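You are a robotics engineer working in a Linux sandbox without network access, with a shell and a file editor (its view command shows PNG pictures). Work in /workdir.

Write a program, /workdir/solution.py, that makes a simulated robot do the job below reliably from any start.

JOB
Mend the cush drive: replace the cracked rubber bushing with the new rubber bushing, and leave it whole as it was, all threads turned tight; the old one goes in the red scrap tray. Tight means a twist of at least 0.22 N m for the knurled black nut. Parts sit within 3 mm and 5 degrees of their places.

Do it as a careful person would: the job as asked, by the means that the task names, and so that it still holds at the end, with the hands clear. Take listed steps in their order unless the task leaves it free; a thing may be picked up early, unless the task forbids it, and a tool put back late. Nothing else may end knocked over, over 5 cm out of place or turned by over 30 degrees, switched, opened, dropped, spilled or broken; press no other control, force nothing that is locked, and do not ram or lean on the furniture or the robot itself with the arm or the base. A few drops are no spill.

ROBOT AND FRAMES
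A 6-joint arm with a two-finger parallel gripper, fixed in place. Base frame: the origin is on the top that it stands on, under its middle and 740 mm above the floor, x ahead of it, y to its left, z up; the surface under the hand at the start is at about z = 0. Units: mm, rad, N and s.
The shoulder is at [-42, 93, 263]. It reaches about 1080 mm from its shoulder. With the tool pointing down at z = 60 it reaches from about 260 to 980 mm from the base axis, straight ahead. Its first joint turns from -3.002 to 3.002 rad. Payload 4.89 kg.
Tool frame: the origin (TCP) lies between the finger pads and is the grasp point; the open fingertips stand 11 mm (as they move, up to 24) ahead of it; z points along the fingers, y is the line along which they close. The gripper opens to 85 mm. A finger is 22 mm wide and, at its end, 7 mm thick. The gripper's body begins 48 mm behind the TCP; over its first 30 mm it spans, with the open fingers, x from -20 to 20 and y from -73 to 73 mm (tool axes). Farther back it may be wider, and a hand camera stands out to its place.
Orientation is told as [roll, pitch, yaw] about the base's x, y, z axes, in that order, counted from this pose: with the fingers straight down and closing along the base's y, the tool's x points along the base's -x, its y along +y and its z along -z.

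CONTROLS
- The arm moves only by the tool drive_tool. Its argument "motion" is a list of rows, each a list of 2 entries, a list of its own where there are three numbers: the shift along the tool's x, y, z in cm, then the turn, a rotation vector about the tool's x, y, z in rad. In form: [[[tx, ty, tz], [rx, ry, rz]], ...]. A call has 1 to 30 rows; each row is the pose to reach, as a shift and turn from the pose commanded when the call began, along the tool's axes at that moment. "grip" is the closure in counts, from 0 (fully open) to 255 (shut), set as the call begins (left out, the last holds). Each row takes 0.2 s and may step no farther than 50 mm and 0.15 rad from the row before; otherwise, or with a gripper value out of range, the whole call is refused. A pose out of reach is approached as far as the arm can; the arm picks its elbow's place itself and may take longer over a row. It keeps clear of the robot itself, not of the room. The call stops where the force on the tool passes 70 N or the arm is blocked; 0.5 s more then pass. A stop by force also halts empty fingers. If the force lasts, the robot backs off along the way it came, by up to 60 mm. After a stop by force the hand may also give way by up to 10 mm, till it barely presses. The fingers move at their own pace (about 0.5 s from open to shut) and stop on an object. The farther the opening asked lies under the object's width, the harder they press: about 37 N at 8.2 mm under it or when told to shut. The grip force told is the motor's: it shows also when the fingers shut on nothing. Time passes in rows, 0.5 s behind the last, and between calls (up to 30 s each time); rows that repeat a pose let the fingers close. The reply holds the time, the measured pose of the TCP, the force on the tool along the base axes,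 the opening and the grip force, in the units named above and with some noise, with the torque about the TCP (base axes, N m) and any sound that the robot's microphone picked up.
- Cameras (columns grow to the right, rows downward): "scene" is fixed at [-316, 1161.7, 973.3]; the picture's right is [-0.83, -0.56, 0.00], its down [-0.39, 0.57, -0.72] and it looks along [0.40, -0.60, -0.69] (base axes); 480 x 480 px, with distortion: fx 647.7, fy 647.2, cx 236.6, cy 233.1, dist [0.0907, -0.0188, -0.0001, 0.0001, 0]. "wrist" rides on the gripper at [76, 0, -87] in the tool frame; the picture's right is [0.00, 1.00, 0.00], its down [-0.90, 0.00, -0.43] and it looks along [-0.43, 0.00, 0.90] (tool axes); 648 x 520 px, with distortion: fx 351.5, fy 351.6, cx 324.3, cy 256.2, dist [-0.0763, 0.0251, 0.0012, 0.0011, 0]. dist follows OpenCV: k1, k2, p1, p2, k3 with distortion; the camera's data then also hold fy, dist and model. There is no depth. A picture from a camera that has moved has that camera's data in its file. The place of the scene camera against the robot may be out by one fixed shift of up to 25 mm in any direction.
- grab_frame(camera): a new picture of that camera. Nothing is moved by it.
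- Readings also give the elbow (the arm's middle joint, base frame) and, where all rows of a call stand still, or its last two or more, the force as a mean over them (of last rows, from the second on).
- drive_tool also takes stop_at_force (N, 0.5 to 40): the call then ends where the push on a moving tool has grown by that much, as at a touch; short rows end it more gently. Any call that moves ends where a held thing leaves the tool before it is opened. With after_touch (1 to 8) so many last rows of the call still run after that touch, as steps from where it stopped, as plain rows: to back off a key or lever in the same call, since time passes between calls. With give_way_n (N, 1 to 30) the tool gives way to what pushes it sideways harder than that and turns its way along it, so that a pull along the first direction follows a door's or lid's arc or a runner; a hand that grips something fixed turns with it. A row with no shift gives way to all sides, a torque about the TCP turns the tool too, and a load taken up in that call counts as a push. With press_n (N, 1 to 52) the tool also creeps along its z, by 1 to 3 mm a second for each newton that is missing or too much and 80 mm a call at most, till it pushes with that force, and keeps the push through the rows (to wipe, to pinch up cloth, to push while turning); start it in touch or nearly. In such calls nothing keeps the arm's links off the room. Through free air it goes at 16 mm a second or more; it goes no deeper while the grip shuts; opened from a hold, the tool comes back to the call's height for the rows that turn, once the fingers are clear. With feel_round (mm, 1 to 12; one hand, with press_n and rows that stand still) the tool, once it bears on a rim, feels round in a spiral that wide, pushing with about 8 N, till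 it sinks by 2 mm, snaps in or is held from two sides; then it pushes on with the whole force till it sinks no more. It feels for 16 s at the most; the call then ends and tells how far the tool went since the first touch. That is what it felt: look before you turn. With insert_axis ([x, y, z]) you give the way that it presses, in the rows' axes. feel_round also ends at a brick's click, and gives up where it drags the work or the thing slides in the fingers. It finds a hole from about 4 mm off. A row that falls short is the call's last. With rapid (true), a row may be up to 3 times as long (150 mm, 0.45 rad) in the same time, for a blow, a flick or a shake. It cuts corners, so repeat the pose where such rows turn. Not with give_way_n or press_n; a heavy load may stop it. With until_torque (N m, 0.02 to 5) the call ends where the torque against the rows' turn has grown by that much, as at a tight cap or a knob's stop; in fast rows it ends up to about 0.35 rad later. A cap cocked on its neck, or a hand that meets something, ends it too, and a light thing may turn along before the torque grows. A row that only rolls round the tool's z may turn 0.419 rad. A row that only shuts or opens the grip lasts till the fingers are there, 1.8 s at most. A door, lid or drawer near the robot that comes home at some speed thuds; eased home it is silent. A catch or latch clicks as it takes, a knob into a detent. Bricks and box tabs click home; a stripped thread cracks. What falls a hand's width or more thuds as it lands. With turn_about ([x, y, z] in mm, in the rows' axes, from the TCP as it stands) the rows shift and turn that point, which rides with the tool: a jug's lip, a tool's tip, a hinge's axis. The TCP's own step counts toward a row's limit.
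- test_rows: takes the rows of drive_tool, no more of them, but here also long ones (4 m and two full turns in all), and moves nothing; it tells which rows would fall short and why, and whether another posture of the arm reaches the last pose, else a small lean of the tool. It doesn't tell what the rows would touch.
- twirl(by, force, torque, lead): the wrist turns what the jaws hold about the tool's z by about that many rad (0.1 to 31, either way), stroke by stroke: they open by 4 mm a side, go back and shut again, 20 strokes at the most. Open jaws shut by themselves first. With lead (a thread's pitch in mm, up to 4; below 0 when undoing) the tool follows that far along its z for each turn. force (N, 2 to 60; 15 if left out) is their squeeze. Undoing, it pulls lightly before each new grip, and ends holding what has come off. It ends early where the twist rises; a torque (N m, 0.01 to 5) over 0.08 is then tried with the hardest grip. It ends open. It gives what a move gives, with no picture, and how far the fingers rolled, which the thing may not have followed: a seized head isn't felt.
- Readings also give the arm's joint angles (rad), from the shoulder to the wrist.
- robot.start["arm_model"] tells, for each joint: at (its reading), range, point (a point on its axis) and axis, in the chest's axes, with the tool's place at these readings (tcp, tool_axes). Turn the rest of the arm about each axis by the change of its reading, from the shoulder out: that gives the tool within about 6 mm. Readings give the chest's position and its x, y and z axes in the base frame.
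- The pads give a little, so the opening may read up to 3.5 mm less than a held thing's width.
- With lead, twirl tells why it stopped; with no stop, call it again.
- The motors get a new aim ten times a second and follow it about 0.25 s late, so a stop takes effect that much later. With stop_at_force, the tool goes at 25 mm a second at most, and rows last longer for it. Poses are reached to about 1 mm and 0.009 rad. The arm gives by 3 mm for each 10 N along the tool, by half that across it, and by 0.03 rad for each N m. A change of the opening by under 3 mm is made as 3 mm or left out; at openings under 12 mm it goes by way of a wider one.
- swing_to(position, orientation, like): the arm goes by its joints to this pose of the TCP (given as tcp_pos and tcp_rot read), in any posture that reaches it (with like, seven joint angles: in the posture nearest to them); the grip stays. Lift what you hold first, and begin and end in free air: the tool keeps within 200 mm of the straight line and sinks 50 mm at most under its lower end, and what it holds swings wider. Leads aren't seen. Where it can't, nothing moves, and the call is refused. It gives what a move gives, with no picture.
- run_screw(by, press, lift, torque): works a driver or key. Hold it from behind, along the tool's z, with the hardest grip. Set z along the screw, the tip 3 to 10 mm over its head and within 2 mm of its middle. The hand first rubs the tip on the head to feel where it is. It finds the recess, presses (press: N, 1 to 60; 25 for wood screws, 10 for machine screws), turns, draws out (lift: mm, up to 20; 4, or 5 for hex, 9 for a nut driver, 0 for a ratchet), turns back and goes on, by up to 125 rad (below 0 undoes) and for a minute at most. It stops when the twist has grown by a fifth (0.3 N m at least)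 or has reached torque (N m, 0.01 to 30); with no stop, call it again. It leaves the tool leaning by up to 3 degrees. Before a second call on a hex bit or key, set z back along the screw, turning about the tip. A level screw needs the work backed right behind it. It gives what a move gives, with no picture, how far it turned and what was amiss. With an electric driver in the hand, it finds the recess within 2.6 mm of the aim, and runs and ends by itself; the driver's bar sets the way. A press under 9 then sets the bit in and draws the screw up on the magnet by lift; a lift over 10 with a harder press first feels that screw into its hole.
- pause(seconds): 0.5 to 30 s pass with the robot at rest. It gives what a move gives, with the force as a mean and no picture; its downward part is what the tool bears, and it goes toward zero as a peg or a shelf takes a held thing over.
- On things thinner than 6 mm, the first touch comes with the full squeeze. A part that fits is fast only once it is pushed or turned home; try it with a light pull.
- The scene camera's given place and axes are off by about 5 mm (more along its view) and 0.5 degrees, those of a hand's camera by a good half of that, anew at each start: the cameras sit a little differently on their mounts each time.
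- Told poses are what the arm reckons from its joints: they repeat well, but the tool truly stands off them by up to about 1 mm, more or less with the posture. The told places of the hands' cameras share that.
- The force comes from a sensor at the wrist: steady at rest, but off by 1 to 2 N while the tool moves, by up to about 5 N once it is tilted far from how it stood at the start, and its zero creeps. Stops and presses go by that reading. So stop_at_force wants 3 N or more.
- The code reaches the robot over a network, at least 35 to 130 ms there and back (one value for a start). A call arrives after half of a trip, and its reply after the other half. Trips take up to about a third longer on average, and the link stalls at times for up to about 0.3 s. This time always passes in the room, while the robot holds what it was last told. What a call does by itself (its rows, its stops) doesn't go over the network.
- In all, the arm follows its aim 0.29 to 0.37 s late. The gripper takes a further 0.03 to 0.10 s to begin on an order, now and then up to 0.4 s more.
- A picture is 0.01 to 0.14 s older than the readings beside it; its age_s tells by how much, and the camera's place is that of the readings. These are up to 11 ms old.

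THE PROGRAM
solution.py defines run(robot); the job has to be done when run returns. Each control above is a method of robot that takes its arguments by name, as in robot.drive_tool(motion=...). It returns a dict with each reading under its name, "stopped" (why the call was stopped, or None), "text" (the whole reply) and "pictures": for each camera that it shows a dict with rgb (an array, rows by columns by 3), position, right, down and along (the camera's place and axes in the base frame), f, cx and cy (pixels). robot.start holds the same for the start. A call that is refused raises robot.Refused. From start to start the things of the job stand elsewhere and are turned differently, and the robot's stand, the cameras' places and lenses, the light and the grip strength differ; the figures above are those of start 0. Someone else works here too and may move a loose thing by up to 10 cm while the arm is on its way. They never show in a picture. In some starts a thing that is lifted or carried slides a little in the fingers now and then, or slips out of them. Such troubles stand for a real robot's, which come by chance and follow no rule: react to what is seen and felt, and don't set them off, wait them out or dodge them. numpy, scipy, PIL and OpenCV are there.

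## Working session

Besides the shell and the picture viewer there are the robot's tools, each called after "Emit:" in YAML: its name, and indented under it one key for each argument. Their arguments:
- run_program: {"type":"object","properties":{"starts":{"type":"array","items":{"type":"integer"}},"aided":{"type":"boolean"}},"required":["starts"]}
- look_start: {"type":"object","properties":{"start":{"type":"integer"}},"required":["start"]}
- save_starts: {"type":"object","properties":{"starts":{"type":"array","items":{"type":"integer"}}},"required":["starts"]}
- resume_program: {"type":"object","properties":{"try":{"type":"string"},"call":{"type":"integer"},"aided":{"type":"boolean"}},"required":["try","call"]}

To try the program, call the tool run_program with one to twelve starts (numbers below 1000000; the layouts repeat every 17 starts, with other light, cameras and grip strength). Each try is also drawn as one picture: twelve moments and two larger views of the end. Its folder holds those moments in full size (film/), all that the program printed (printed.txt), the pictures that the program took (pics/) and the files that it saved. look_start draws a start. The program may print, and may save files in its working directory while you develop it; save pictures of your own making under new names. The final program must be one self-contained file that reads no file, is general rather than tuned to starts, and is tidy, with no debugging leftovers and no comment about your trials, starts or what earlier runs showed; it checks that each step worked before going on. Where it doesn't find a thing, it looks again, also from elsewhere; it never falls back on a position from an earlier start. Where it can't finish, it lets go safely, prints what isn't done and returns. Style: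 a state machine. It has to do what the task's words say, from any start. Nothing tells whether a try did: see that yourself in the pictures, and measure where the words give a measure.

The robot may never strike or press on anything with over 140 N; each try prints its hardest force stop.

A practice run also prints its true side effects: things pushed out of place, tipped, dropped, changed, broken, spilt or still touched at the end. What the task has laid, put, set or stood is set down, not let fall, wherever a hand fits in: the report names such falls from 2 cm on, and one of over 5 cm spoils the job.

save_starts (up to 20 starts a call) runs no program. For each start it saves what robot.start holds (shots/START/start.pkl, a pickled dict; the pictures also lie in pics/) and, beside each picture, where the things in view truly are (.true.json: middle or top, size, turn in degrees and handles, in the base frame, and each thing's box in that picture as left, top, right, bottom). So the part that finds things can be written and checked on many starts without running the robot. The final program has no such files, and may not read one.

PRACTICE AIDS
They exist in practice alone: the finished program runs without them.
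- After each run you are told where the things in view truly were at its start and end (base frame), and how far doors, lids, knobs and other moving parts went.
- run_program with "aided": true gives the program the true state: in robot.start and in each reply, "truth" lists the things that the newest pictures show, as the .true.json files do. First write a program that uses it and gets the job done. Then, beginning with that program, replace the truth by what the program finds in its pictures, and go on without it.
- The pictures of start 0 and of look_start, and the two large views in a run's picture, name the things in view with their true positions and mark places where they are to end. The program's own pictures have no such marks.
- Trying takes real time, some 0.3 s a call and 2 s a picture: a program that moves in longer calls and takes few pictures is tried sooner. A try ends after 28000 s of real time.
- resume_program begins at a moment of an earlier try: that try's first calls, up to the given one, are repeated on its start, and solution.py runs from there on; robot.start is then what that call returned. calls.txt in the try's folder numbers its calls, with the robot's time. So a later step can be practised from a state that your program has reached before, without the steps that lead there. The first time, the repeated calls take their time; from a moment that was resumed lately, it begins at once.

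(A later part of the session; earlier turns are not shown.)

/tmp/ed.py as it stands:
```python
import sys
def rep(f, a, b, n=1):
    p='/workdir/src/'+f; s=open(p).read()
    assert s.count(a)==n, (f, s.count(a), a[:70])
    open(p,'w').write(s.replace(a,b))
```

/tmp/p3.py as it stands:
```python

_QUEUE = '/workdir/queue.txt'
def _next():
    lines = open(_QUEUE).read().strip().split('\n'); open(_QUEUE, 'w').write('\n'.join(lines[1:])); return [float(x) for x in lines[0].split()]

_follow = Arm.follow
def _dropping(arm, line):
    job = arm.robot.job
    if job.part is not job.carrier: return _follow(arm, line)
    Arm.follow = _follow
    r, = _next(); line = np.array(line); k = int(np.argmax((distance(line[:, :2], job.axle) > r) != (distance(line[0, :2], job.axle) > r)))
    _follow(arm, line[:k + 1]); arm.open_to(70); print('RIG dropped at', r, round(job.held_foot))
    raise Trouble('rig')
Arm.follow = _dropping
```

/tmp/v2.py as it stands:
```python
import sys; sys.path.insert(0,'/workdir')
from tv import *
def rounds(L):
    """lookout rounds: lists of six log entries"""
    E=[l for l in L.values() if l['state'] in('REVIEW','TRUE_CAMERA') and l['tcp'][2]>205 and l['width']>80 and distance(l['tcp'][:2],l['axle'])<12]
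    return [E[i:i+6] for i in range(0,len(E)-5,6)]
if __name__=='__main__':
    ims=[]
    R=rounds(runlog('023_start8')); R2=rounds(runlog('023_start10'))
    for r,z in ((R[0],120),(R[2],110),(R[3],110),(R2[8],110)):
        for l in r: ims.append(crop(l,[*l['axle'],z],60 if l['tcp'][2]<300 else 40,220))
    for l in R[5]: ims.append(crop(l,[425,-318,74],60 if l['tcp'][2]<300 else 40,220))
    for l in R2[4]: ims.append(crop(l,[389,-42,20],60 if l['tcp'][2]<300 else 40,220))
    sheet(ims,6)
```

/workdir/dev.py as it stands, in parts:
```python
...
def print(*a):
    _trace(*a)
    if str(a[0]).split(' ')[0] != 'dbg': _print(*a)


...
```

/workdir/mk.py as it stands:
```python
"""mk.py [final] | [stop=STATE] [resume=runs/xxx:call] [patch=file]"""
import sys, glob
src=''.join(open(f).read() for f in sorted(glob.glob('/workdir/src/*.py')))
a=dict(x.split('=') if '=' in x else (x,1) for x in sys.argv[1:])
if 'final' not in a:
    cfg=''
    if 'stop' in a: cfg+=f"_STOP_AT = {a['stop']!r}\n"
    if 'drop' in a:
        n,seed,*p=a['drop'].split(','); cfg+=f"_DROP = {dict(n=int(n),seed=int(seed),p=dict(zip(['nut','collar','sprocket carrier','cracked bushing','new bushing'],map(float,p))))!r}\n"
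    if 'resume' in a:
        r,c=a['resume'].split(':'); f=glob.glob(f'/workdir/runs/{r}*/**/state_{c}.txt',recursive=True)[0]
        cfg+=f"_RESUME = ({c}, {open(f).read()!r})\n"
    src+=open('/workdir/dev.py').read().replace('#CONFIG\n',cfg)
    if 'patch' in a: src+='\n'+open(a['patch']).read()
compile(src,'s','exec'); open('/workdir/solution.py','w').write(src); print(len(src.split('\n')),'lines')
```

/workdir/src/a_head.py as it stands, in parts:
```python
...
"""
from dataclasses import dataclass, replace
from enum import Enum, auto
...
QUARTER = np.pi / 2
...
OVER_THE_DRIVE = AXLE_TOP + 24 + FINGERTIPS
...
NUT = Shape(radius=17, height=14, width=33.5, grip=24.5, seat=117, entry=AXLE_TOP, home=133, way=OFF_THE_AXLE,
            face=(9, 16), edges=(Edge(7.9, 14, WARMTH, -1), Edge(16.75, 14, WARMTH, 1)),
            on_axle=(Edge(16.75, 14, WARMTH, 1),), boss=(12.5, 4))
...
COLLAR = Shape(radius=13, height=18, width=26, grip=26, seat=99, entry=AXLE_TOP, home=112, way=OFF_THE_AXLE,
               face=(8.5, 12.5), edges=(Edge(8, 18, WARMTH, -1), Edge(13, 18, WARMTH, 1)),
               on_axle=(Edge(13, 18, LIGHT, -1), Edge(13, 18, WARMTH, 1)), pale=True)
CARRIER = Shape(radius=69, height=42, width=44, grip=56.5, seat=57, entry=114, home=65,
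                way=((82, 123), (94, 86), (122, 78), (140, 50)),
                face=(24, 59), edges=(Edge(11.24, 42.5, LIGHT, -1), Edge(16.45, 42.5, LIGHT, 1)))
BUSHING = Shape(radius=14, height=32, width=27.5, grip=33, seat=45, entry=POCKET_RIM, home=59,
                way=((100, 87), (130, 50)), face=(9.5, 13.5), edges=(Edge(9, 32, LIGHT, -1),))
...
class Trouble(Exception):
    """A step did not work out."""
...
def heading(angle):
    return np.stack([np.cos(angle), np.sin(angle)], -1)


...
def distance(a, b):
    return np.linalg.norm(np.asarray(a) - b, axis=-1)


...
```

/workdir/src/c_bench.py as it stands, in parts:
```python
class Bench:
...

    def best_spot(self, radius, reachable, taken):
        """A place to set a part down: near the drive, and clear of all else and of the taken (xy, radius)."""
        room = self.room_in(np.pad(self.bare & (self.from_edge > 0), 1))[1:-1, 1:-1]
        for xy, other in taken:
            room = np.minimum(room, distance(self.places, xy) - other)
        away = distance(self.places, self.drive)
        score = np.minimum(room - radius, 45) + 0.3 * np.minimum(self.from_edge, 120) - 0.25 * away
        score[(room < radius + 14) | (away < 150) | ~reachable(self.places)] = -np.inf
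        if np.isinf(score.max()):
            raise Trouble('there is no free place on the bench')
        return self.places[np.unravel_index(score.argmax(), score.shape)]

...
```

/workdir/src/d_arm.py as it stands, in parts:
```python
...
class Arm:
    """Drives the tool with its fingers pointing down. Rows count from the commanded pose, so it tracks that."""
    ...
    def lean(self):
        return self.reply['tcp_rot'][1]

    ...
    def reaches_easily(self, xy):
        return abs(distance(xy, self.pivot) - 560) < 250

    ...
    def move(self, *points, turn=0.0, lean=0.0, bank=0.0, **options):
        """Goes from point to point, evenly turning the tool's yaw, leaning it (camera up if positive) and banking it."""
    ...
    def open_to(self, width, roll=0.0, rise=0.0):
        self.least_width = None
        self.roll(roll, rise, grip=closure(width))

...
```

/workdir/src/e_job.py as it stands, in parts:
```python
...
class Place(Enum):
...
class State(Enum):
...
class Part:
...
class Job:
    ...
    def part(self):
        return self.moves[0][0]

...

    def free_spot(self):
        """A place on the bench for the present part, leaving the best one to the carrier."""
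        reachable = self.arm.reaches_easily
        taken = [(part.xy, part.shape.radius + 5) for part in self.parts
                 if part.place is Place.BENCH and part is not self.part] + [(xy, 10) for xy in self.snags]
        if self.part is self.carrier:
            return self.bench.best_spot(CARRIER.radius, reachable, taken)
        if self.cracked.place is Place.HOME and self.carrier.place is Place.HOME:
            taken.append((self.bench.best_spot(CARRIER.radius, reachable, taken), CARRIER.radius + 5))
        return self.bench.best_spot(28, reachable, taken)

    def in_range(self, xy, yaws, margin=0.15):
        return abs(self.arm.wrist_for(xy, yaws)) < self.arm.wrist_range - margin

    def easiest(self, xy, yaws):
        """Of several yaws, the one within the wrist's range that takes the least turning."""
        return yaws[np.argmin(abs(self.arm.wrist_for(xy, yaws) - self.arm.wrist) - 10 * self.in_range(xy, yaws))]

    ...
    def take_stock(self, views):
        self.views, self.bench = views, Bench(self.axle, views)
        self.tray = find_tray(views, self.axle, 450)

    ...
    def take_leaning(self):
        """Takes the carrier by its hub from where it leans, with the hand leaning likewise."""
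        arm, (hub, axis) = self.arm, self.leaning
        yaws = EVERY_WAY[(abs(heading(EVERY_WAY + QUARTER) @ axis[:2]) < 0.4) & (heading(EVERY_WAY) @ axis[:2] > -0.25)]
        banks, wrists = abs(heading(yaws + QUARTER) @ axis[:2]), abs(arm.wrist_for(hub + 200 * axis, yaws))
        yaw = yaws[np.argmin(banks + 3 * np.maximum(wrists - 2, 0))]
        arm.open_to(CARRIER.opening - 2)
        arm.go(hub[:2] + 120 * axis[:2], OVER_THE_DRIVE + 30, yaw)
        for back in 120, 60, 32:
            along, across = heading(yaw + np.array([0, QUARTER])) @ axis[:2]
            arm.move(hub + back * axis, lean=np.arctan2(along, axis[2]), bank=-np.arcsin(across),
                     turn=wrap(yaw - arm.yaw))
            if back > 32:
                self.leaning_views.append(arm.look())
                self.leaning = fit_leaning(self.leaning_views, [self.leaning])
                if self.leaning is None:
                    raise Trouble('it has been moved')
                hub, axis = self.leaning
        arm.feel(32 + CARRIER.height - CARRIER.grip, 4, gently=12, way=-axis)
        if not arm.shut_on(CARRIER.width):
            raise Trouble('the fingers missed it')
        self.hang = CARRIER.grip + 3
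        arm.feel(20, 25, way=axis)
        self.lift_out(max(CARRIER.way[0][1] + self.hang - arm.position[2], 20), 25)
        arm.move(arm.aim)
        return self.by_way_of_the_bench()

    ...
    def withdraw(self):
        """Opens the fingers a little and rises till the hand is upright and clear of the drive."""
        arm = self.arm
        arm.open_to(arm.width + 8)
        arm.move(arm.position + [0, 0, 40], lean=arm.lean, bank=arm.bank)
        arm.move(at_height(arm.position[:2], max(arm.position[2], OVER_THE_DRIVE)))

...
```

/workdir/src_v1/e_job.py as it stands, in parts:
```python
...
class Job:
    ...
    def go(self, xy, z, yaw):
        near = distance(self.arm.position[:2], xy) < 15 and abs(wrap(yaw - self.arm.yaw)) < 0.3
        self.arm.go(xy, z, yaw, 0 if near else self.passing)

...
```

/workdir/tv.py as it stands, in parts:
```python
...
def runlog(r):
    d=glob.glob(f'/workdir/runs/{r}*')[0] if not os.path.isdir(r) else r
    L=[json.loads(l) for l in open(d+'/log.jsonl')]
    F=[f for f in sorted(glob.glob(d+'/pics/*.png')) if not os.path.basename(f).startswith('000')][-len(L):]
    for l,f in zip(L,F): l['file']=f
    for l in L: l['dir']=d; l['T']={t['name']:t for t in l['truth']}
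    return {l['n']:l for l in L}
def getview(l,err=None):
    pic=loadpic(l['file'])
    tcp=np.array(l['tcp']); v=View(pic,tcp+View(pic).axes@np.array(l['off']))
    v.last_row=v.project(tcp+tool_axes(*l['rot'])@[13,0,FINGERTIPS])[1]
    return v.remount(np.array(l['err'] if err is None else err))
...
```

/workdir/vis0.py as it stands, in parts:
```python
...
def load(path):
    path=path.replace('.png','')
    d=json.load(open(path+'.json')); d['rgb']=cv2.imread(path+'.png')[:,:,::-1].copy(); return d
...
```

```bash
cd /workdir; awk '/== PARK/,0' runs/032*/trace.txt | awk '/== REVIEW/{r=1} /^== [^R]|^--/{r=0} !(r && /^  [0-9]/)' | cut -c1-200 | head -70
```

```text
== PARK sprocket carrier (after call 124)
  125 t214.0 6r  p[490.6,-271.5,179.8] r[0.002,-0.002,0.782] q-1.6 F[0.0,0.3,-5.1] T0.01 w43.9  
  126 t215.3 2r {'grip': 45} p[490.7,-271.6,179.9] r[0.002,-0.002,0.782] q-1.6 F[-0.07,0.31,-1.3] T0.0 w70.3  
RIG dropped at 58.0 123
PARK (sprocket carrier): rig
== RECOVER sprocket carrier (after call 126)
  127 t216.7 2r {'grip': 20} p[490.6,-271.6,179.8] r[0.002,-0.002,0.782] q-1.6 F[-0.11,0.33,-0.18] T0.0 w78.5  
  128 t217.8 2r  p[490.7,-271.7,219.8] r[0.002,-0.002,0.782] q-1.6 F[-0.3,0.8,-0.2] T0.0 w78.5  
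  129 t218.9 2r  p[490.7,-271.8,219.7] r[0.002,-0.002,0.782] q-1.6 F[-0.8,0.6,-0.1] T0.01 w78.5  
== REVIEW sprocket carrier (after call 129)
dbg seat 0.14 [ 1. -1. 57.]
-- sprocket carrier LOST UPRIGHT [ 532.4 -314.3] foot 57.0 yaw 45 goal BENCH tries 2 (after call 144)
== SEARCH sprocket carrier (after call 144)
  145 t238.7 5r  p[463.5,-248.6,339.9] r[0.002,0.0,1.262] q-2.1 F[-0.3,0.5,0.0] T0.01 w85.1  
  146 PIC ([469.0, -258.0, 42.0], -70.0, 46)
  147 t241.0 7r  p[463.5,-248.4,340.5] r[0.0,0.002,-0.841] q0.0 F[0.4,0.7,0.3] T0.01 w85.1  
  148 PIC ([469.0, -258.0, 42.0], -70.0, 46)
  149 t243.2 7r  p[463.5,-248.5,340.3] r[-0.001,0.0,-2.939] q2.1 F[0.2,0.1,0.3] T0.01 w85.1  
  150 PIC ([469.0, -258.0, 42.0], -70.0, 46)
dbg leaning 0.022 [ 458.1 -244.8   57.4] 46.8 125 centre [ 466.7 -257.4   43. ]
-- sprocket carrier ASTRAY LYING [ 458.1 -244.8] foot 57.0 yaw 45 goal BENCH tries 2 (after call 150)
== TAKE_LEANING sprocket carrier (after call 150)
  151 t245.3 2r {'grip': 93} p[463.5,-248.5,340.3] r[-0.001,0.0,-2.937] q2.1 F[0.07,0.13,0.05] T0.02 w54.5  
  152 t248.6 13r  p[463.4,-248.3,340.0] r[-0.002,-0.002,1.81] q-2.6 F[-0.2,0.9,-0.8] T0.0 w54.5  
  153 t250.3 5r  p[408.4,-172.9,213.9] r[-0.002,-0.003,1.836] q-2.6 F[-0.7,0.5,-0.1] T0.01 w54.5  
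  154 t252.5 8r  p[407.9,-172.9,145.7] r[-0.229,0.724,1.834] q-2.7 F[0.4,2.9,0.0] T-0.19 w54.5  ["out of reach,approached as far as the arm can: row 7 (row 7: the arm would meet the robot's body; shor
TAKE_LEANING (sprocket carrier): a pose was out of reach
== RECOVER sprocket carrier (after call 154)
  155 t253.8 2r {'grip': 68} p[408.0,-172.9,145.5] r[-0.229,0.724,1.834] q-2.7 F[0.48,2.9,-0.29] T-0.2 w62.4  
  156 t254.8 2r  p[408.2,-173.1,150.4] r[-0.229,0.724,1.834] q-2.7 F[-0.3,2.6,-0.8] T-0.12 w62.4  ["out of reach,approached as far as the arm can: row 1 (row 1: the arm would meet the robot's body; sh
RECOVER (sprocket carrier): a pose was out of reach
== RECOVER sprocket carrier (after call 156)
  157 t256.1 2r {'grip': 44} p[408.2,-173.1,150.4] r[-0.229,0.724,1.834] q-2.7 F[-0.43,2.62,-0.61] T-0.13 w70.3  
  158 t257.0 2r  p[408.2,-173.1,150.5] r[-0.229,0.724,1.834] q-2.7 F[-0.4,2.7,-0.5] T-0.11 w70.3  ["out of reach,approached as far as the arm can: row 1 (row 1: the arm would meet the robot's body; sh
RECOVER (sprocket carrier): a pose was out of reach
== RECOVER sprocket carrier (after call 158)
  159 t258.4 2r {'grip': 20} p[408.2,-173.1,150.4] r[-0.229,0.724,1.834] q-2.7 F[-0.4,2.61,-0.58] T-0.11 w78.5  
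  160 t259.3 2r  p[408.2,-173.1,150.4] r[-0.229,0.724,1.834] q-2.7 F[-0.3,2.7,-0.4] T-0.14 w78.5  ["out of reach,approached as far as the arm can: row 1 (row 1: the arm would meet the robot's body; sh
RECOVER (sprocket carrier): a pose was out of reach
== RECOVER sprocket carrier (after call 160)
  161 t260.8 2r {'grip': 0} p[408.2,-173.1,150.4] r[-0.229,0.724,1.834] q-2.7 F[-0.43,2.57,-0.55] T-0.12 w85.1  
  162 t261.8 2r  p[408.2,-173.1,150.4] r[-0.229,0.724,1.834] q-2.7 F[-0.3,2.6,-0.3] T-0.13 w85.1  ["out of reach,approached as far as the arm can: row 1 (row 1: the arm would meet the robot's body; sh
RECOVER (sprocket carrier): a pose was out of reach
== RECOVER sprocket carrier (after call 162)
  163 t262.9 2r {'grip': 0} p[408.2,-173.1,150.4] r[-0.229,0.724,1.834] q-2.7 F[-0.38,2.58,-0.57] T-0.12 w85.1  
  164 t263.8 2r  p[408.2,-173.1,150.4] r[-0.229,0.724,1.834] q-2.7 F[-0.4,2.6,-0.6] T-0.12 w85.1  ["out of reach,approached as far as the arm can: row 1 (row 1: the arm would meet the robot's body; sh
RECOVER (sprocket carrier): a pose was out of reach
== RECOVER sprocket carrier (after call 164)
  165 t264.9 2r {'grip': 0} p[408.2,-173.1,150.4] r[-0.229,0.724,1.834] q-2.7 F[-0.4,2.56,-0.59] T-0.13 w85.1  
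  166 t265.9 2r  p[408.2,-173.1,150.4] r[-0.229,0.724,1.834] q-2.7 F[-0.4,2.4,-0.7] T-0.1 w85.1  ["out of reach,approached as far as the arm can: row 1 (row 1: the arm would meet the robot's body; sho
RECOVER (sprocket carrier): a pose was out of reach
== RECOVER sprocket carrier (after call 166)
  167 t267.0 2r {'grip': 0} p[408.2,-173.1,150.4] r[-0.229,0.724,1.834] q-2.7 F[-0.39,2.55,-0.59] T-0.13 w85.1  
  168 t268.0 2r  p[408.2,-173.1,150.4] r[-0.229,0.724,1.834] q-2.7 F[-0.5,2.7,-0.5] T-0.11 w85.1  ["out of reach,approached as far as the arm can: row 1 (row 1: the arm would meet the robot's body; sh
RECOVER (sprocket carrier): a pose was out of reach
== RECOVER sprocket carrier (after call 168)
  169 t269.1 2r {'grip': 0} p[408.2,-173.1,150.4] r[-0.229,0.724,1.834] q-2.7 F[-0.4,2.54,-0.57] T-0.13 w85.1  
  170 t270.0 2r  p[408.2,-173.1,150.4] r[-0.229,0.724,1.834] q-2.7 F[-0.3,2.6,-0.5] T-0.12 w85.1  ["out of reach,approached as far as the arm can: row 1 (row 1: the arm would meet the robot's body; sh
RECOVER (sprocket carrier): a pose was out of reach
== RECOVER sprocket carrier (after call 170)
  171 t271.2 2r {'grip': 0} p[408.2,-173.1,150.4] r[-0.229,0.724,1.834] q-2.7 F[-0.39,2.55,-0.57] T-0.12 w85.1  
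  172 t272.1 2r  p[408.2,-173.1,150.4] r[-0.229,0.724,1.834] q-2.7 F[-0.3,2.6,-0.4] T-0.13 w85.1  ["out of reach,approached as far as the arm can: row 1 (row 1: the arm would meet the robot's body; sh
RECOVER (sprocket carrier): a pose was out of reach
== RECOVER sprocket carrier (after call 172)
  173 t273.2 2r {'grip': 0} p[408.2,-173.1,150.4] r[-0.229,0.724,1.834] q-2.7 F[-0.38,2.51,-0.58] T-0.11 w85.1  
  174 t274.2 2r  p[408.2,-173.1,150.4] r[-0.229,0.724,1.834] q-2.7 F[-0.5,2.6,-0.6] T-0.11 w85.1  ["out of reach,approached as far as the arm can: row 1 (row 1: the arm would meet the robot's body; sh
RECOVER (sprocket carrier): a pose was out of reach
== RECOVER sprocket carrier (after call 174)
  175 t275.3 2r {'grip': 0} p[408.2,-173.1,150.4] r[-0.229,0.724,1.834] q-2.7 F[-0.39,2.52,-0.57] T-0.12 w85.1  
  176 t276.2 2r  p[408.2,-173.1,150.4] r[-0.229,0.724,1.834] q-2.7 F[-0.3,2.4,-0.5] T-0.12 w85.1  ["out of reach,approached as far as the arm can: row 1 (row 1: the arm would meet the robot's body; sh
```

```bash
cd /workdir && cat > /tmp/e5.py <<'EOF'
import sys; sys.path.insert(0,'/tmp')
from ed import rep
rep('a_head.py','from dataclasses import','from contextlib import suppress\nfrom dataclasses import')
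rep('c_bench.py','''    def best_spot(self, radius, reachable, taken):''','''    def best_spot(self, radius, handiness, taken):''')
rep('c_bench.py','''        score = np.minimum(room - radius, 45) + 0.3 * np.minimum(self.from_edge, 120) - 0.25 * away
        score[(room < radius + 14) | (away < 150) | ~reachable(self.places)] = -np.inf
''','''        score = np.minimum(room - radius, 45) + 0.3 * np.minimum(self.from_edge, 120) - 0.25 * away + handiness
        score[(room < radius + 14) | (away < 150)] = -np.inf
''')
s=open('/workdir/src/e_job.py').read()
a=s.index('    def free_spot('); b=s.index('    def in_range(')
s=s[:a]+'''    def free_spot(self):
        """A place on the bench for the present part, leaving the best one to the carrier.

        The carrier keeps off the robot's side of the drive, where the hand has no room to lean.
        """
        arm, places = self.arm, self.bench.places
        handy = np.where(arm.reaches_easily(places), 0, -np.inf)
        handy_for_carrier = handy - 100 * (distance(places, arm.pivot) < distance(self.axle, arm.pivot) - 50)
        taken = [(part.xy, part.shape.radius + 5) for part in self.parts
                 if part.place is Place.BENCH and part is not self.part] + [(xy, 10) for xy in self.snags]
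        if self.part is self.carrier:
            return self.bench.best_spot(CARRIER.radius, handy_for_carrier, taken)
        if self.cracked.place is Place.HOME and self.carrier.place is Place.HOME:
            taken.append((self.bench.best_spot(CARRIER.radius, handy_for_carrier, taken), CARRIER.radius + 5))
        return self.bench.best_spot(28, handy, taken)

'''+s[b:]
open('/workdir/src/e_job.py','w').write(s)
rep('e_job.py','''        arm.move(arm.position + [0, 0, 40], lean=arm.lean, bank=arm.bank)
''','''        with suppress(Trouble):
            arm.move(arm.position + [0, 0, 40], lean=arm.lean, bank=arm.bank)
''')
rep('e_job.py','''        arm.go(hub[:2] + 120 * axis[:2], OVER_THE_DRIVE + 30, yaw)
        for back in 120, 60, 32:
''','''        arm.go(hub[:2] + 90 * axis[:2], max(OVER_THE_DRIVE, hub[2] + 100), yaw)
        for back in 90, 55, 32:
''')
EOF
python3 /tmp/e5.py; cat > /tmp/spots.py <<'EOF'
import sys; sys.path.insert(0,'/workdir'); sys.path.insert(0,'/tmp')
from tv import *
from v2 import rounds
import types
for d in sorted(glob.glob('runs/024_*')+glob.glob('runs/023_*')):
    L=runlog(d); R=rounds(L); l=R[1][0]; ax=np.array(l['axle']); V=[getview(x,l['err']) for x in R[0]]
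    j=Job.__new__(Job); j.arm=Arm.__new__(Arm); j.arm.pivot=np.array([-42.,0]); j.axle=ax; j.snags=[]
    j.nut,j.collar,j.carrier,j.cracked,j.new=j.parts=[Part('n',NUT),Part('c',COLLAR),Part('k',CARRIER),Part('x',BUSHING),Part('b',BUSHING,Place.LOST)]
    j.take_stock(V); T={k:v for x in R[0] for k,v in x['T'].items()}; yaw=np.radians(T['gold sprocket carrier']['yaw']); A=np.array([heading(yaw),heading(yaw+QUARTER)])
    out=[]
    for p in j.parts[:3]:
        j.moves=[(p,Place.BENCH)]; p.xy=j.free_spot(); p.place=Place.BENCH; out.append((A@(p.xy-ax)).round().astype(int).tolist())
    print(d,'robot',(A@(j.arm.pivot-ax)).round(),'new',(A@(T['new rubber bushing']['centre'][:2]-ax)).round() if 'new rubber bushing' in T else None,out)
EOF
python3 /tmp/spots.py; python3 -c "
import pickle; m=pickle.load(open('/workdir/shots/0/start.pkl','rb'))['arm_model']; print(m['point'],m['tcp'])"
```

```text
runs/023_start10 robot [642. -54.] new [-293.   67.] [[-156, -28], [-156, 68], [44, -196]]
runs/023_start8 robot [580.  74.] new [114. 117.] [[3, -156], [99, -150], [-195, -31]]
runs/024_start18 robot [-630. -185.] new [114.  80.] [[-156, 14], [136, -141], [0, -198]]
runs/024_start19 robot [-630.   15.] new [ -79. -108.] [[-156, -20], [-153, 79], [42, -195]]
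runs/024_start20 robot [-628. -184.] new [ -32. -158.] [[-158, 0], [-150, 99], [91, -192]]
runs/024_start21 robot [630. 125.] new [-108. -116.] [[-153, -28], [-153, 68], [0, -198]]
runs/024_start22 robot [-642.  144.] new [-137.    6.] [[108, 124], [-156, -76], [48, -196]]
runs/024_start23 robot [630.  75.] new [102. 104.] [[-153, -23], [-153, 74], [-20, -195]]
runs/024_start24 robot [580.  75.] new [-116.  -31.] [[107, -147], [-198, 6], [-34, -198]]
runs/024_start25 robot [580.  75.] new [114. 118.] [[-156, -14], [-153, 85], [-25, -195]]
[[60.0, 0.0, 0.0], [-42.0, 92.9, 0.0], [-42.0, 92.9, 0.0], [121.6, 78.1, 413.3], [379.9, 361.8, 333.1], [286.0, 447.3, 333.1], [353.3, 521.4, 233.2]] [353.3, 521.5, 91.1]
```

```bash
cd /workdir && sed -i 's/np.array(\[-42.,0\])/np.array([60.,0])/' /tmp/spots.py && python3 /tmp/spots.py;  printf "58\n25\n100\n80\n" > queue.txt; python3 mk.py resume=024_start20:101 patch=/tmp/p3.py stop=FIND_CRACKED
cat > tr.sh <<'EOF'
#!/bin/bash
# tr.sh RUN [FROM]: the trace without the moves of reviews
awk "/${2:-==}/,0" runs/$1*/trace.txt | awk '/== REVIEW/{r=1} /^== [^R]|^--/{r=0} !(r && /^  [0-9]/)' | grep -v "dbg lying" | sed "s/stopped in row/row/; s/'stop_at_force'/'f'/" | cut -c1-${3:-170}
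EOF
chmod +x tr.sh
```

```text
runs/023_start10 robot [540. -54.] new [-293.   67.] [[36, -156], [-60, -152], [-196, -40]]
runs/023_start8 robot [508.   2.] new [114. 117.] [[3, -156], [99, -150], [-195, -31]]
runs/024_start18 robot [-557. -113.] new [114.  80.] [[-156, 14], [136, -141], [0, -198]]
runs/024_start19 robot [-558.   87.] new [ -79. -108.] [[-156, -20], [-153, 79], [42, -195]]
runs/024_start20 robot [-556. -112.] new [ -32. -158.] [[-158, 0], [-150, 99], [91, -192]]
runs/024_start21 robot [558.  53.] new [-108. -116.] [[-28, -153], [68, -153], [-195, -25]]
runs/024_start22 robot [-540.  144.] new [-137.    6.] [[108, 124], [-156, -76], [48, -196]]
runs/024_start23 robot [558.   3.] new [102. 104.] [[-23, -153], [74, -153], [-195, -20]]
runs/024_start24 robot [508.   3.] new [-116.  -31.] [[107, -147], [-198, 6], [-34, -198]]
runs/024_start25 robot [508.   3.] new [114. 118.] [[-156, -14], [-153, 85], [-25, -195]]
1649 lines
```

Emit:
resume_program:
  try: "024_start20"
  call: 101
  aided: true

```text
start 20: the program ran to its end; ended at 380 s after 150 calls; force stops 0; side effects: none; picture: runs/033_start20/film.png
truly, at the start (base frame, mm): new rubber bushing middle [398.0, -404.0, 16.0], turned 25.0 degrees; black rubber bushing middle [492.0, -315.0, 61.0], turned -45.0 degrees; gold sprocket carrier middle [534.0, -315.0, 78.0], turned -45.0 degrees; axle collar middle [534.0, -315.0, 108.0], turned -45.0 degrees; knurled black nut middle [534.0, -315.0, 124.0], turned -45.0 degrees; cracked rubber bushing middle [534.0, -357.0, 61.0], turned -45.0 degrees; red scrap tray inside top [672.0, -474.0, 4.0], turned -45.0 degrees; blue brake shoes box middle [230.0, -308.0, 16.0], turned -43.0 degrees
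truly, at the end (base frame, mm): new rubber bushing middle [398.0, -404.0, 16.0], turned 25.0 degrees; black rubber bushing middle [576.0, -315.0, 61.0], turned -45.0 degrees; black rubber bushing middle [534.0, -273.0, 61.0], turned -45.0 degrees; black rubber bushing middle [492.0, -315.0, 61.0], turned -45.0 degrees; gold sprocket carrier middle [666.0, -457.0, 44.0], turned 122.0 degrees; axle collar middle [545.0, -527.0, 9.0], turned -60.0 degrees; knurled black nut middle [469.0, -467.0, 7.0], turned 9.0 degrees; cracked rubber bushing middle [534.0, -357.0, 61.0], turned -45.0 degrees; red scrap tray inside top [674.0, -477.0, 4.0], turned -45.0 degrees; red scrap tray middle [674.0, -477.0, 15.0], turned -45.0 degrees; small yellow marked gear middle [541.0, -647.0, 9.0], turned -51.0 degrees
RIG dropped at 58.0 123
PARK (sprocket carrier): rig
SEARCH (sprocket carrier): it is nowhere to be seen within reach
SEARCH (sprocket carrier): it is nowhere to be seen within reach
Not done: the sprocket carrier was to be on the bench, and is out of sight.
Not done: the cracked bushing was to be in the scrap tray, and is home in the drive.
Not done: the new bushing was to be home in the drive, and is on the bench.
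Not done: the sprocket carrier was to be home in the drive, and is out of sight.
Not done: the collar was to be home in the drive, and is on the bench.
Not done: the nut was to be home in the drive, and is on the bench.
```

```bash
cd /workdir; ./tr.sh 033 "== SEARCH" | head -48
```

```text
== SEARCH sprocket carrier (after call 144)
  145 t238.0 5r  p[665.2,-452.0,339.9] r[0.002,0.002,1.276] q-2.1 F[-0.4,0.8,0.5] T0.01 w85.1  
  146 PIC ([666.0, -457.0, 44.0], 122.0, 180)
  147 t240.3 7r  p[665.0,-451.9,339.9] r[-0.004,0.002,-0.822] q0.0 F[-0.6,0.5,-0.4] T0.01 w85.1  
  148 PIC ([666.0, -457.0, 44.0], 122.0, 180)
  149 t242.6 7r  p[665.1,-452.1,340.3] r[-0.002,0.0,-2.913] q2.1 F[-0.6,0.6,-0.1] T0.01 w85.1  
  150 PIC ([666.0, -457.0, 44.0], 122.0, 180)
dbg leaning 0.267 [ 668.6 -462.7   44.2] 19.0 -49 centre [ 664.1 -457.6   24.4]
  151 t246.5 12r  p[665.3,-452.0,340.0] r[0.002,0.0,1.28] q-2.1 F[-0.4,0.7,-0.5] T0.01 w85.1  
  152 t248.6 7r  p[712.1,-199.5,340.4] r[0.002,0.0,1.608] q-2.1 F[-0.6,0.6,-0.7] T0.01 w85.1  
  153 PIC ([666.0, -457.0, 44.0], 122.0, 180)
  154 t250.9 7r  p[713.0,-200.1,339.9] r[0.002,0.0,-0.495] q0.0 F[-0.5,0.8,-0.7] T0.01 w85.1  
  155 PIC ([666.0, -457.0, 44.0], 122.0, 180)
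  156 t253.2 7r  p[712.9,-200.3,339.7] r[0.002,0.0,-2.593] q2.1 F[-0.6,0.4,-0.3] T0.01 w85.1  
  157 PIC ([666.0, -457.0, 44.0], 122.0, 180)
dbg leaning 0.3 [ 700.1 -194.9   12.8] 100.9 28 centre [ 681.9 -204.6   16.8]
  158 t256.6 6r  p[712.7,-200.1,339.6] r[0.0,0.002,-0.916] q0.4 F[-0.2,0.1,-0.7] T0.01 w85.1  
  159 t258.2 4r  p[752.6,-314.0,339.7] r[-0.002,0.004,-1.018] q0.4 F[-0.4,0.6,-0.6] T0.0 w85.1  
  160 PIC ([666.0, -457.0, 44.0], 122.0, 180)
  161 t260.0 5r  p[752.5,-314.0,339.8] r[0.002,-0.003,-2.594] q2.0 F[-0.8,0.6,0.3] T0.0 w85.1  
  162 PIC ([666.0, -457.0, 44.0], 122.0, 180)
  163 t262.6 5r  p[752.5,-314.0,339.6] r[-0.005,0.0,-1.185] q0.6 F[-0.4,0.7,-0.1] T0.01 w85.1  
  164 t264.5 6r  p[642.4,-123.3,339.2] r[0.005,-0.002,-1.025] q0.6 F[-0.3,0.7,-0.2] T0.01 w85.1  
  165 PIC ([666.0, -457.0, 44.0], 122.0, 180)
  166 t266.4 5r  p[642.4,-123.1,339.1] r[-0.002,0.0,-2.596] q2.2 F[-0.3,0.1,0.0] T0.01 w85.1  
  167 PIC ([666.0, -457.0, 44.0], 122.0, 180)
  168 t269.3 6r  p[642.3,-123.9,339.2] r[-0.002,-0.004,-0.768] q0.3 F[-0.7,-0.2,-0.4] T0.0 w85.1  
  169 t271.2 6r  p[422.8,-123.5,339.6] r[0.002,-0.002,-1.021] q0.3 F[0.0,-0.3,-0.3] T0.0 w85.1  
  170 PIC ([666.0, -457.0, 44.0], 122.0, 180)
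  171 t273.1 5r  p[422.9,-123.7,339.5] r[0.004,-0.006,-2.593] q1.9 F[-0.4,-0.3,-0.6] T0.0 w85.1  
  172 PIC ([666.0, -457.0, 44.0], 122.0, 180)
  173 t276.2 7r  p[422.9,-123.4,339.4] r[-0.005,-0.003,-0.473] q-0.2 F[0.1,0.6,-0.4] T0.0 w85.1  
  174 t278.2 6r  p[312.0,-313.8,340.3] r[0.0,0.004,-1.028] q-0.2 F[-0.2,0.3,-0.1] T0.01 w85.1  
  175 PIC ([666.0, -457.0, 44.0], 122.0, 180)
  176 t280.0 5r  p[311.9,-314.0,340.2] r[0.0,0.002,0.546] q-1.8 F[-0.1,0.3,-1.0] T-0.01 w85.1  
  177 PIC ([666.0, -457.0, 44.0], 122.0, 180)
  178 t283.0 5r  p[311.8,-313.9,340.0] r[-0.007,-0.002,-1.096] q-0.1 F[-0.5,0.6,0.0] T0.01 w85.1  
  179 t284.9 6r  p[422.2,-505.2,341.2] r[-0.002,-0.003,-1.022] q-0.1 F[-0.1,0.0,-0.1] T0.01 w85.1  
  180 PIC ([666.0, -457.0, 44.0], 122.0, 180)
  181 t286.8 5r  p[422.0,-504.9,341.0] r[0.002,0.002,0.548] q-1.7 F[-0.7,0.3,-0.1] T0.0 w85.1  
  182 PIC ([666.0, -457.0, 44.0], 122.0, 180)
  183 t289.7 6r  p[422.1,-505.0,341.0] r[-0.004,-0.007,-1.298] q0.1 F[-0.3,0.8,0.6] T0.01 w85.1  
  184 t291.8 6r  p[642.6,-504.5,340.9] r[-0.004,0.004,-1.019] q0.1 F[-0.2,1.0,-0.3] T0.0 w85.1  
  185 PIC ([666.0, -457.0, 44.0], 122.0, 180)
  186 t293.6 5r  p[642.3,-504.7,340.9] r[0.003,0.002,-2.588] q1.7 F[-0.3,0.7,-0.5] T-0.01 w85.1  
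  187 PIC ([666.0, -457.0, 44.0], 122.0, 180)
SEARCH (sprocket carrier): it is nowhere to be seen within reach
== RECOVER sprocket carrier (after call 187)
```

```bash
cd /workdir && cat > /tmp/p3.py <<'EOF'

_follow = Arm.follow
def _dropping(arm, line):
    job = arm.robot.job
    if job.part is not job.carrier: return _follow(arm, line)
    Arm.follow = _follow
    r = arm.robot.rng.uniform(10, 110); line = np.array(line); k = int(np.argmax((distance(line[:, :2], job.axle) > r) != (distance(line[0, :2], job.axle) > r)))
    _follow(arm, line[:k + 1]); arm.open_to(60); print('RIG dropped at', round(r), round(job.held_foot))
    raise Trouble('rig')
Arm.follow = _dropping
Job.MOST_TRIES = 10
Job.give_up = lambda self: State.DONE
EOF
python3 mk.py patch=/tmp/p3.py stop=FIND_CRACKED
```

```text
1646 lines
```

Emit:
run_program:
  starts: [17,18,19,21,22,23,26,27,28,29]
  aided: true

```text
start 17: the program ran to its end; ended at 388 s after 273 calls; force stops 0; side effects: none; picture: runs/034_start17/film.png
truly, at the start (base frame, mm): new rubber bushing middle [278.0, 594.0, 16.0], turned -83.0 degrees; black rubber bushing middle [125.0, 630.0, 61.0], turned -90.0 degrees; gold sprocket carrier middle [155.0, 600.0, 78.0], turned -90.0 degrees; axle collar middle [155.0, 600.0, 108.0], turned -90.0 degrees; knurled black nut middle [155.0, 600.0, 124.0], turned -90.0 degrees; red scrap tray inside top [140.0, 390.0, 4.0], turned -90.0 degrees; leaflet middle [474.0, 552.0, 133.0], turned -81.0 degrees; red scrap tray middle [140.0, 390.0, 15.0], turned -90.0 degrees
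truly, at the end (base frame, mm): new rubber bushing middle [278.0, 594.0, 16.0], turned -83.0 degrees; black rubber bushing middle [185.0, 570.0, 61.0], turned -90.0 degrees; black rubber bushing middle [185.0, 629.0, 61.0], turned -90.0 degrees; black rubber bushing middle [125.0, 629.0, 61.0], turned -90.0 degrees; gold sprocket carrier middle [162.0, 677.0, 54.0], turned -90.0 degrees; axle collar middle [15.0, 480.0, 9.0], turned -76.0 degrees; knurled black nut middle [-1.0, 577.0, 7.0], turned -94.0 degrees; cracked rubber bushing middle [125.0, 570.0, 61.0], turned -90.0 degrees; red scrap tray inside top [140.0, 390.0, 4.0], turned -90.0 degrees; red scrap tray middle [140.0, 390.0, 15.0], turned -90.0 degrees; leaflet middle [474.0, 552.0, 133.0], turned -81.0 degrees; blue brake shoes box middle [-55.0, 820.0, 16.0], turned -88.0 degrees
PARK (sprocket carrier): the part slipped out of the fingers
TAKE_LEANING (sprocket carrier): a pose was out of reach
TAKE_LEANING (sprocket carrier): a pose was out of reach
TAKE_LEANING (sprocket carrier): a pose was out of reach
TAKE_LEANING (sprocket carrier): a pose was out of reach
TAKE_LEANING (sprocket carrier): a pose was out of reach

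start 18: the program ran to its end; ended at 265 s after 175 calls; force stops 0; side effects: none; picture: runs/034_start18/film.png
truly, at the start (base frame, mm): new rubber bushing middle [671.0, -338.0, 16.0], turned 127.0 degrees; black rubber bushing middle [492.0, -315.0, 61.0], turned -45.0 degrees; gold sprocket carrier middle [534.0, -315.0, 78.0], turned -45.0 degrees; axle collar middle [534.0, -315.0, 108.0], turned -45.0 degrees; knurled black nut middle [534.0, -315.0, 124.0], turned -45.0 degrees; cracked rubber bushing middle [534.0, -357.0, 61.0], turned -45.0 degrees; red scrap tray inside top [672.0, -474.0, 4.0], turned -45.0 degrees; blue brake shoes box middle [230.0, -308.0, 16.0], turned -43.0 degrees
truly, at the end (base frame, mm): new rubber bushing middle [671.0, -338.0, 16.0], turned 127.0 degrees; black rubber bushing middle [576.0, -315.0, 61.0], turned -45.0 degrees; black rubber bushing middle [534.0, -273.0, 61.0], turned -45.0 degrees; black rubber bushing middle [493.0, -315.0, 61.0], turned -44.0 degrees; gold sprocket carrier middle [399.0, -487.0, 21.0], turned -106.0 degrees; axle collar middle [530.0, -510.0, 9.0], turned -60.0 degrees; knurled black nut middle [435.0, -195.0, 7.0], turned -7.0 degrees; cracked rubber bushing middle [535.0, -356.0, 61.0], turned -45.0 degrees; red scrap tray inside top [672.0, -474.0, 4.0], turned -45.0 degrees; small yellow marked gear middle [541.0, -647.0, 9.0], turned -50.0 degrees; blue brake shoes box middle [230.0, -308.0, 16.0], turned -43.0 degrees; red scrap tray middle [672.0, -474.0, 15.0], turned -45.0 degrees
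PARK (nut): the part slipped out of the fingers
RIG dropped at 31 123
PARK (sprocket carrier): rig

start 19: the program ran to its end; ended at 289 s after 178 calls; force stops 0; side effects: none; picture: runs/034_start19/film.png
truly, at the start (base frame, mm): new rubber bushing middle [261.0, -476.0, 16.0], turned -167.0 degrees; black rubber bushing middle [392.0, -414.0, 61.0], turned -45.0 degrees; black rubber bushing middle [350.0, -456.0, 61.0], turned -45.0 degrees; gold sprocket carrier middle [392.0, -456.0, 78.0], turned -45.0 degrees; axle collar middle [392.0, -456.0, 108.0], turned -45.0 degrees; knurled black nut middle [392.0, -456.0, 124.0], turned -45.0 degrees; cracked rubber bushing middle [392.0, -498.0, 61.0], turned -45.0 degrees; red scrap tray inside top [530.0, -615.0, 4.0], turned -45.0 degrees; blue brake shoes box middle [88.0, -449.0, 16.0], turned -43.0 degrees
truly, at the end (base frame, mm): new rubber bushing middle [261.0, -476.0, 16.0], turned -167.0 degrees; black rubber bushing middle [434.0, -456.0, 61.0], turned -45.0 degrees; black rubber bushing middle [392.0, -414.0, 61.0], turned -45.0 degrees; black rubber bushing middle [351.0, -456.0, 61.0], turned -45.0 degrees; gold sprocket carrier middle [204.0, -592.0, 21.0], turned -158.0 degrees; axle collar middle [341.0, -292.0, 9.0], turned -41.0 degrees; knurled black nut middle [269.0, -360.0, 7.0], turned 25.0 degrees; cracked rubber bushing middle [392.0, -498.0, 61.0], turned -45.0 degrees; red scrap tray inside top [530.0, -615.0, 4.0], turned -45.0 degrees; blue brake shoes box middle [88.0, -449.0, 16.0], turned -43.0 degrees; small yellow marked gear middle [399.0, -789.0, 9.0], turned -51.0 degrees; red scrap tray middle [530.0, -615.0, 15.0], turned -45.0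 degrees
RIG dropped at 34 123
PARK (sprocket carrier): rig

start 21: the program ran to its end; ended at 228 s after 138 calls; force stops 0; side effects: none; picture: runs/034_start21/film.png
truly, at the start (base frame, mm): new rubber bushing middle [650.0, -351.0, 16.0], turned 18.0 degrees; black rubber bushing middle [492.0, -399.0, 61.0], turned 135.0 degrees; black rubber bushing middle [534.0, -357.0, 61.0], turned 135.0 degrees; gold sprocket carrier middle [492.0, -357.0, 78.0], turned 135.0 degrees; axle collar middle [492.0, -357.0, 108.0], turned 135.0 degrees; knurled black nut middle [492.0, -357.0, 124.0], turned 135.0 degrees; cracked rubber bushing middle [492.0, -315.0, 61.0], turned 135.0 degrees; red scrap tray inside top [354.0, -198.0, 4.0], turned 135.0 degrees; small yellow marked gear middle [484.0, -25.0, 9.0], turned 130.0 degrees
truly, at the end (base frame, mm): new rubber bushing middle [650.0, -351.0, 16.0], turned 18.0 degrees; black rubber bushing middle [450.0, -357.0, 61.0], turned 135.0 degrees; black rubber bushing middle [492.0, -399.0, 61.0], turned 135.0 degrees; black rubber bushing middle [534.0, -357.0, 61.0], turned 135.0 degrees; gold sprocket carrier middle [707.0, -450.0, 21.0], turned -61.0 degrees; cracked rubber bushing middle [492.0, -315.0, 61.0], turned 135.0 degrees; red scrap tray inside top [354.0, -198.0, 4.0], turned 135.0 degrees; blue brake shoes box middle [796.0, -364.0, 16.0], turned 137.0 degrees
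RIG dropped at 81 117
PARK (sprocket carrier): rig

start 22: the program ran to its end; ended at 326 s after 196 calls; force stops 0; side effects: none; picture: runs/034_start22/film.png
truly, at the start (base frame, mm): new rubber bushing middle [463.0, -138.0, 16.0], turned -42.0 degrees; black rubber bushing middle [570.0, -174.0, 61.0], turned 0.0 degrees; gold sprocket carrier middle [600.0, -145.0, 78.0], turned 0.0 degrees; axle collar middle [600.0, -145.0, 108.0], turned 0.0 degrees; knurled black nut middle [600.0, -145.0, 124.0], turned 0.0 degrees; red scrap tray inside top [810.0, -160.0, 4.0], turned 0.0 degrees; blue brake shoes box middle [380.0, -355.0, 16.0], turned 2.0 degrees
truly, at the end (base frame, mm): new rubber bushing middle [463.0, -138.0, 16.0], turned -42.0 degrees; black rubber bushing middle [630.0, -115.0, 61.0], turned 0.0 degrees; black rubber bushing middle [570.0, -115.0, 61.0], turned 0.0 degrees; black rubber bushing middle [571.0, -175.0, 61.0], turned 2.0 degrees; gold sprocket carrier middle [568.0, -342.0, 21.0], turned -14.0 degrees; axle collar middle [712.0, -290.0, 9.0], turned 0.0 degrees; knurled black nut middle [449.0, -231.0, 7.0], turned 57.0 degrees; cracked rubber bushing middle [630.0, -174.0, 61.0], turned 1.0 degrees; blue brake shoes box middle [380.0, -355.0, 16.0], turned 2.0 degrees; small yellow marked gear middle [840.0, -375.0, 9.0], turned -5.0 degrees; red scrap tray middle [810.0, -160.0, 15.0], turned 0.0 degrees
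RIG dropped at 13 123
PARK (sprocket carrier): rig

start 23: the program ran to its end; ended at 228 s after 140 calls; force stops 0; side effects: none; picture: runs/034_start23/film.png
truly, at the start (base frame, mm): new rubber bushing middle [311.0, -394.0, 16.0], turned -98.0 degrees; black rubber bushing middle [498.0, -392.0, 61.0], turned 135.0 degrees; gold sprocket carrier middle [456.0, -392.0, 78.0], turned 135.0 degrees; axle collar middle [456.0, -392.0, 108.0], turned 135.0 degrees; knurled black nut middle [456.0, -392.0, 124.0], turned 135.0 degrees; cracked rubber bushing middle [456.0, -350.0, 61.0], turned 135.0 degrees; red scrap tray inside top [318.0, -233.0, 4.0], turned 135.0 degrees; small yellow marked gear middle [449.0, -60.0, 9.0], turned 130.0 degrees; red scrap tray middle [318.0, -233.0, 15.0], turned 135.0 degrees
truly, at the end (base frame, mm): new rubber bushing middle [311.0, -394.0, 16.0], turned -98.0 degrees; black rubber bushing middle [414.0, -392.0, 61.0], turned 135.0 degrees; black rubber bushing middle [456.0, -434.0, 61.0], turned 135.0 degrees; black rubber bushing middle [498.0, -392.0, 61.0], turned 135.0 degrees; gold sprocket carrier middle [576.0, -470.0, 21.0], turned 131.0 degrees; axle collar middle [517.0, -236.0, 9.0], turned 61.0 degrees; knurled black nut middle [584.0, -304.0, 7.0], turned -154.0 degrees; cracked rubber bushing middle [456.0, -350.0, 61.0], turned 135.0 degrees; red scrap tray inside top [318.0, -233.0, 4.0], turned 135.0 degrees; blue brake shoes box middle [760.0, -399.0, 16.0], turned 137.0 degrees; leaflet middle [240.0, -617.0, 133.0], turned 133.0 degrees; red scrap tray middle [318.0, -233.0, 15.0], turned 135.0 degrees
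RIG dropped at 90 91
PARK (sprocket carrier): rig

start 26: the program ran to its end; ended at 336 s after 195 calls; force stops 0; side effects: none; picture: runs/034_start26/film.png
truly, at the start (base frame, mm): new rubber bushing middle [561.0, -194.0, 16.0], turned 79.0 degrees; black rubber bushing middle [492.0, -315.0, 61.0], turned -45.0 degrees; gold sprocket carrier middle [534.0, -315.0, 78.0], turned -45.0 degrees; axle collar middle [534.0, -315.0, 108.0], turned -45.0 degrees; knurled black nut middle [534.0, -315.0, 124.0], turned -45.0 degrees; cracked rubber bushing middle [534.0, -357.0, 61.0], turned -45.0 degrees; red scrap tray inside top [672.0, -474.0, 4.0], turned -45.0 degrees; blue brake shoes box middle [230.0, -308.0, 16.0], turned -43.0 degrees
truly, at the end (base frame, mm): new rubber bushing middle [561.0, -194.0, 16.0], turned 79.0 degrees; black rubber bushing middle [576.0, -315.0, 61.0], turned -45.0 degrees; black rubber bushing middle [534.0, -273.0, 61.0], turned -45.0 degrees; black rubber bushing middle [492.0, -314.0, 61.0], turned -46.0 degrees; gold sprocket carrier middle [425.0, -419.0, 21.0], turned -23.0 degrees; axle collar middle [469.0, -162.0, 9.0], turned -30.0 degrees; knurled black nut middle [402.0, -231.0, 7.0], turned 26.0 degrees; cracked rubber bushing middle [534.0, -357.0, 61.0], turned -47.0 degrees; red scrap tray inside top [672.0, -474.0, 4.0], turned -45.0 degrees; blue brake shoes box middle [230.0, -308.0, 16.0], turned -43.0 degrees; red scrap tray middle [672.0, -474.0, 15.0], turned -45.0 degrees; small yellow marked gear middle [541.0, -647.0, 9.0], turned -50.0 degrees
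PARK (sprocket carrier): the part slipped out of the fingers
PARK (sprocket carrier): the part slipped out of the fingers

start 27: the program ran to its end; ended at 274 s after 175 calls; force stops 0; side effects: cd collar on the floor; picture: runs/034_start27/film.png
truly, at the start (base frame, mm): new rubber bushing middle [893.0, -121.0, 16.0], turned -179.0 degrees; black rubber bushing middle [630.0, -25.0, 61.0], turned -180.0 degrees; gold sprocket carrier middle [600.0, -55.0, 78.0], turned -180.0 degrees; axle collar middle [600.0, -55.0, 108.0], turned -180.0 degrees; knurled black nut middle [600.0, -55.0, 124.0], turned -180.0 degrees; cracked rubber bushing middle [570.0, -25.0, 61.0], turned -180.0 degrees; red scrap tray inside top [390.0, -40.0, 4.0], turned -180.0 degrees; small yellow marked gear middle [360.0, 175.0, 9.0], turned 175.0 degrees; red scrap tray middle [390.0, -40.0, 15.0], turned -180.0 degrees; blue brake shoes box middle [820.0, 155.0, 16.0], turned -178.0 degrees
truly, at the end (base frame, mm): new rubber bushing middle [893.0, -121.0, 16.0], turned -179.0 degrees; black rubber bushing middle [630.0, -85.0, 61.0], turned -180.0 degrees; black rubber bushing middle [630.0, -25.0, 61.0], turned -180.0 degrees; gold sprocket carrier middle [600.0, -55.0, 78.0], turned -180.0 degrees; knurled black nut middle [626.0, 101.0, 7.0], turned -98.0 degrees; red scrap tray inside top [390.0, -40.0, 4.0], turned -180.0 degrees; leaflet middle [660.0, -318.0, 133.0], turned 174.0 degrees
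PARK (collar): the part slipped out of the fingers
SEARCH (collar): it is nowhere to be seen within reach
SEARCH (collar): it is nowhere to be seen within reach

start 28: the program ran to its end; ended at 466 s after 321 calls; force stops 0; side effects: none; picture: runs/034_start28/film.png
truly, at the start (base frame, mm): new rubber bushing middle [745.0, 52.0, 16.0], turned -122.0 degrees; black rubber bushing middle [630.0, 125.0, 61.0], turned -180.0 degrees; gold sprocket carrier middle [600.0, 95.0, 78.0], turned -180.0 degrees; axle collar middle [600.0, 95.0, 108.0], turned -180.0 degrees; knurled black nut middle [600.0, 95.0, 124.0], turned -180.0 degrees; cracked rubber bushing middle [570.0, 125.0, 61.0], turned -180.0 degrees; red scrap tray inside top [390.0, 110.0, 4.0], turned -180.0 degrees; small yellow marked gear middle [360.0, 325.0, 9.0], turned 175.0 degrees; red scrap tray middle [390.0, 110.0, 15.0], turned -180.0 degrees
truly, at the end (base frame, mm): new rubber bushing middle [745.0, 52.0, 16.0], turned -122.0 degrees; black rubber bushing middle [570.0, 65.0, 61.0], turned -180.0 degrees; black rubber bushing middle [630.0, 65.0, 61.0], turned -180.0 degrees; black rubber bushing middle [630.0, 125.0, 61.0], turned -180.0 degrees; gold sprocket carrier middle [941.0, 89.0, 21.0], turned 104.0 degrees; axle collar middle [455.0, -21.0, 9.0], turned 164.0 degrees; knurled black nut middle [752.0, 144.0, 7.0], turned -94.0 degrees; cracked rubber bushing middle [570.0, 125.0, 61.0], turned -180.0 degrees; red scrap tray inside top [384.0, 108.0, 4.0], turned -180.0 degrees; leaflet middle [689.0, -173.0, 133.0], turned -165.0 degrees; red scrap tray middle [384.0, 108.0, 15.0], turned -180.0 degrees; blue brake shoes box middle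 [820.0, 305.0, 16.0], turned -178.0 degrees
RIG dropped at 60 123
PARK (sprocket carrier): rig
TAKE_LEANING (sprocket carrier): the fingers missed it
SEARCH (sprocket carrier): a pose was out of reach
SEARCH (sprocket carrier): a pose was out of reach
SEARCH (sprocket carrier): a pose was out of reach

start 29: the program ran to its end; ended at 386 s after 262 calls; force stops 0; side effects: none; picture: runs/034_start29/film.png
truly, at the start (base frame, mm): new rubber bushing middle [645.0, -273.0, 16.0], turned 76.0 degrees; black rubber bushing middle [534.0, -357.0, 61.0], turned 135.0 degrees; gold sprocket carrier middle [492.0, -357.0, 78.0], turned 135.0 degrees; axle collar middle [492.0, -357.0, 108.0], turned 135.0 degrees; knurled black nut middle [492.0, -357.0, 124.0], turned 135.0 degrees; cracked rubber bushing middle [492.0, -315.0, 61.0], turned 135.0 degrees; red scrap tray inside top [354.0, -198.0, 4.0], turned 135.0 degrees; small yellow marked gear middle [484.0, -25.0, 9.0], turned 130.0 degrees
truly, at the end (base frame, mm): new rubber bushing middle [645.0, -273.0, 16.0], turned 76.0 degrees; black rubber bushing middle [450.0, -357.0, 61.0], turned 135.0 degrees; black rubber bushing middle [492.0, -399.0, 61.0], turned 135.0 degrees; black rubber bushing middle [534.0, -357.0, 61.0], turned 135.0 degrees; gold sprocket carrier middle [637.0, -479.0, 21.0], turned -35.0 degrees; axle collar middle [523.0, -533.0, 9.0], turned 135.0 degrees; knurled black nut middle [563.0, -213.0, 7.0], turned 131.0 degrees; cracked rubber bushing middle [492.0, -315.0, 61.0], turned 135.0 degrees; red scrap tray inside top [354.0, -198.0, 4.0], turned 135.0 degrees; leaflet middle [312.0, -566.0, 133.0], turned 118.0 degrees; blue brake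 shoes box middle [796.0, -364.0, 16.0], turned 137.0 degrees
RIG dropped at 79 123
PARK (sprocket carrier): rig
SEARCH (sprocket carrier): it is nowhere to be seen within reach
SEARCH (sprocket carrier): it is nowhere to be seen within reach
```

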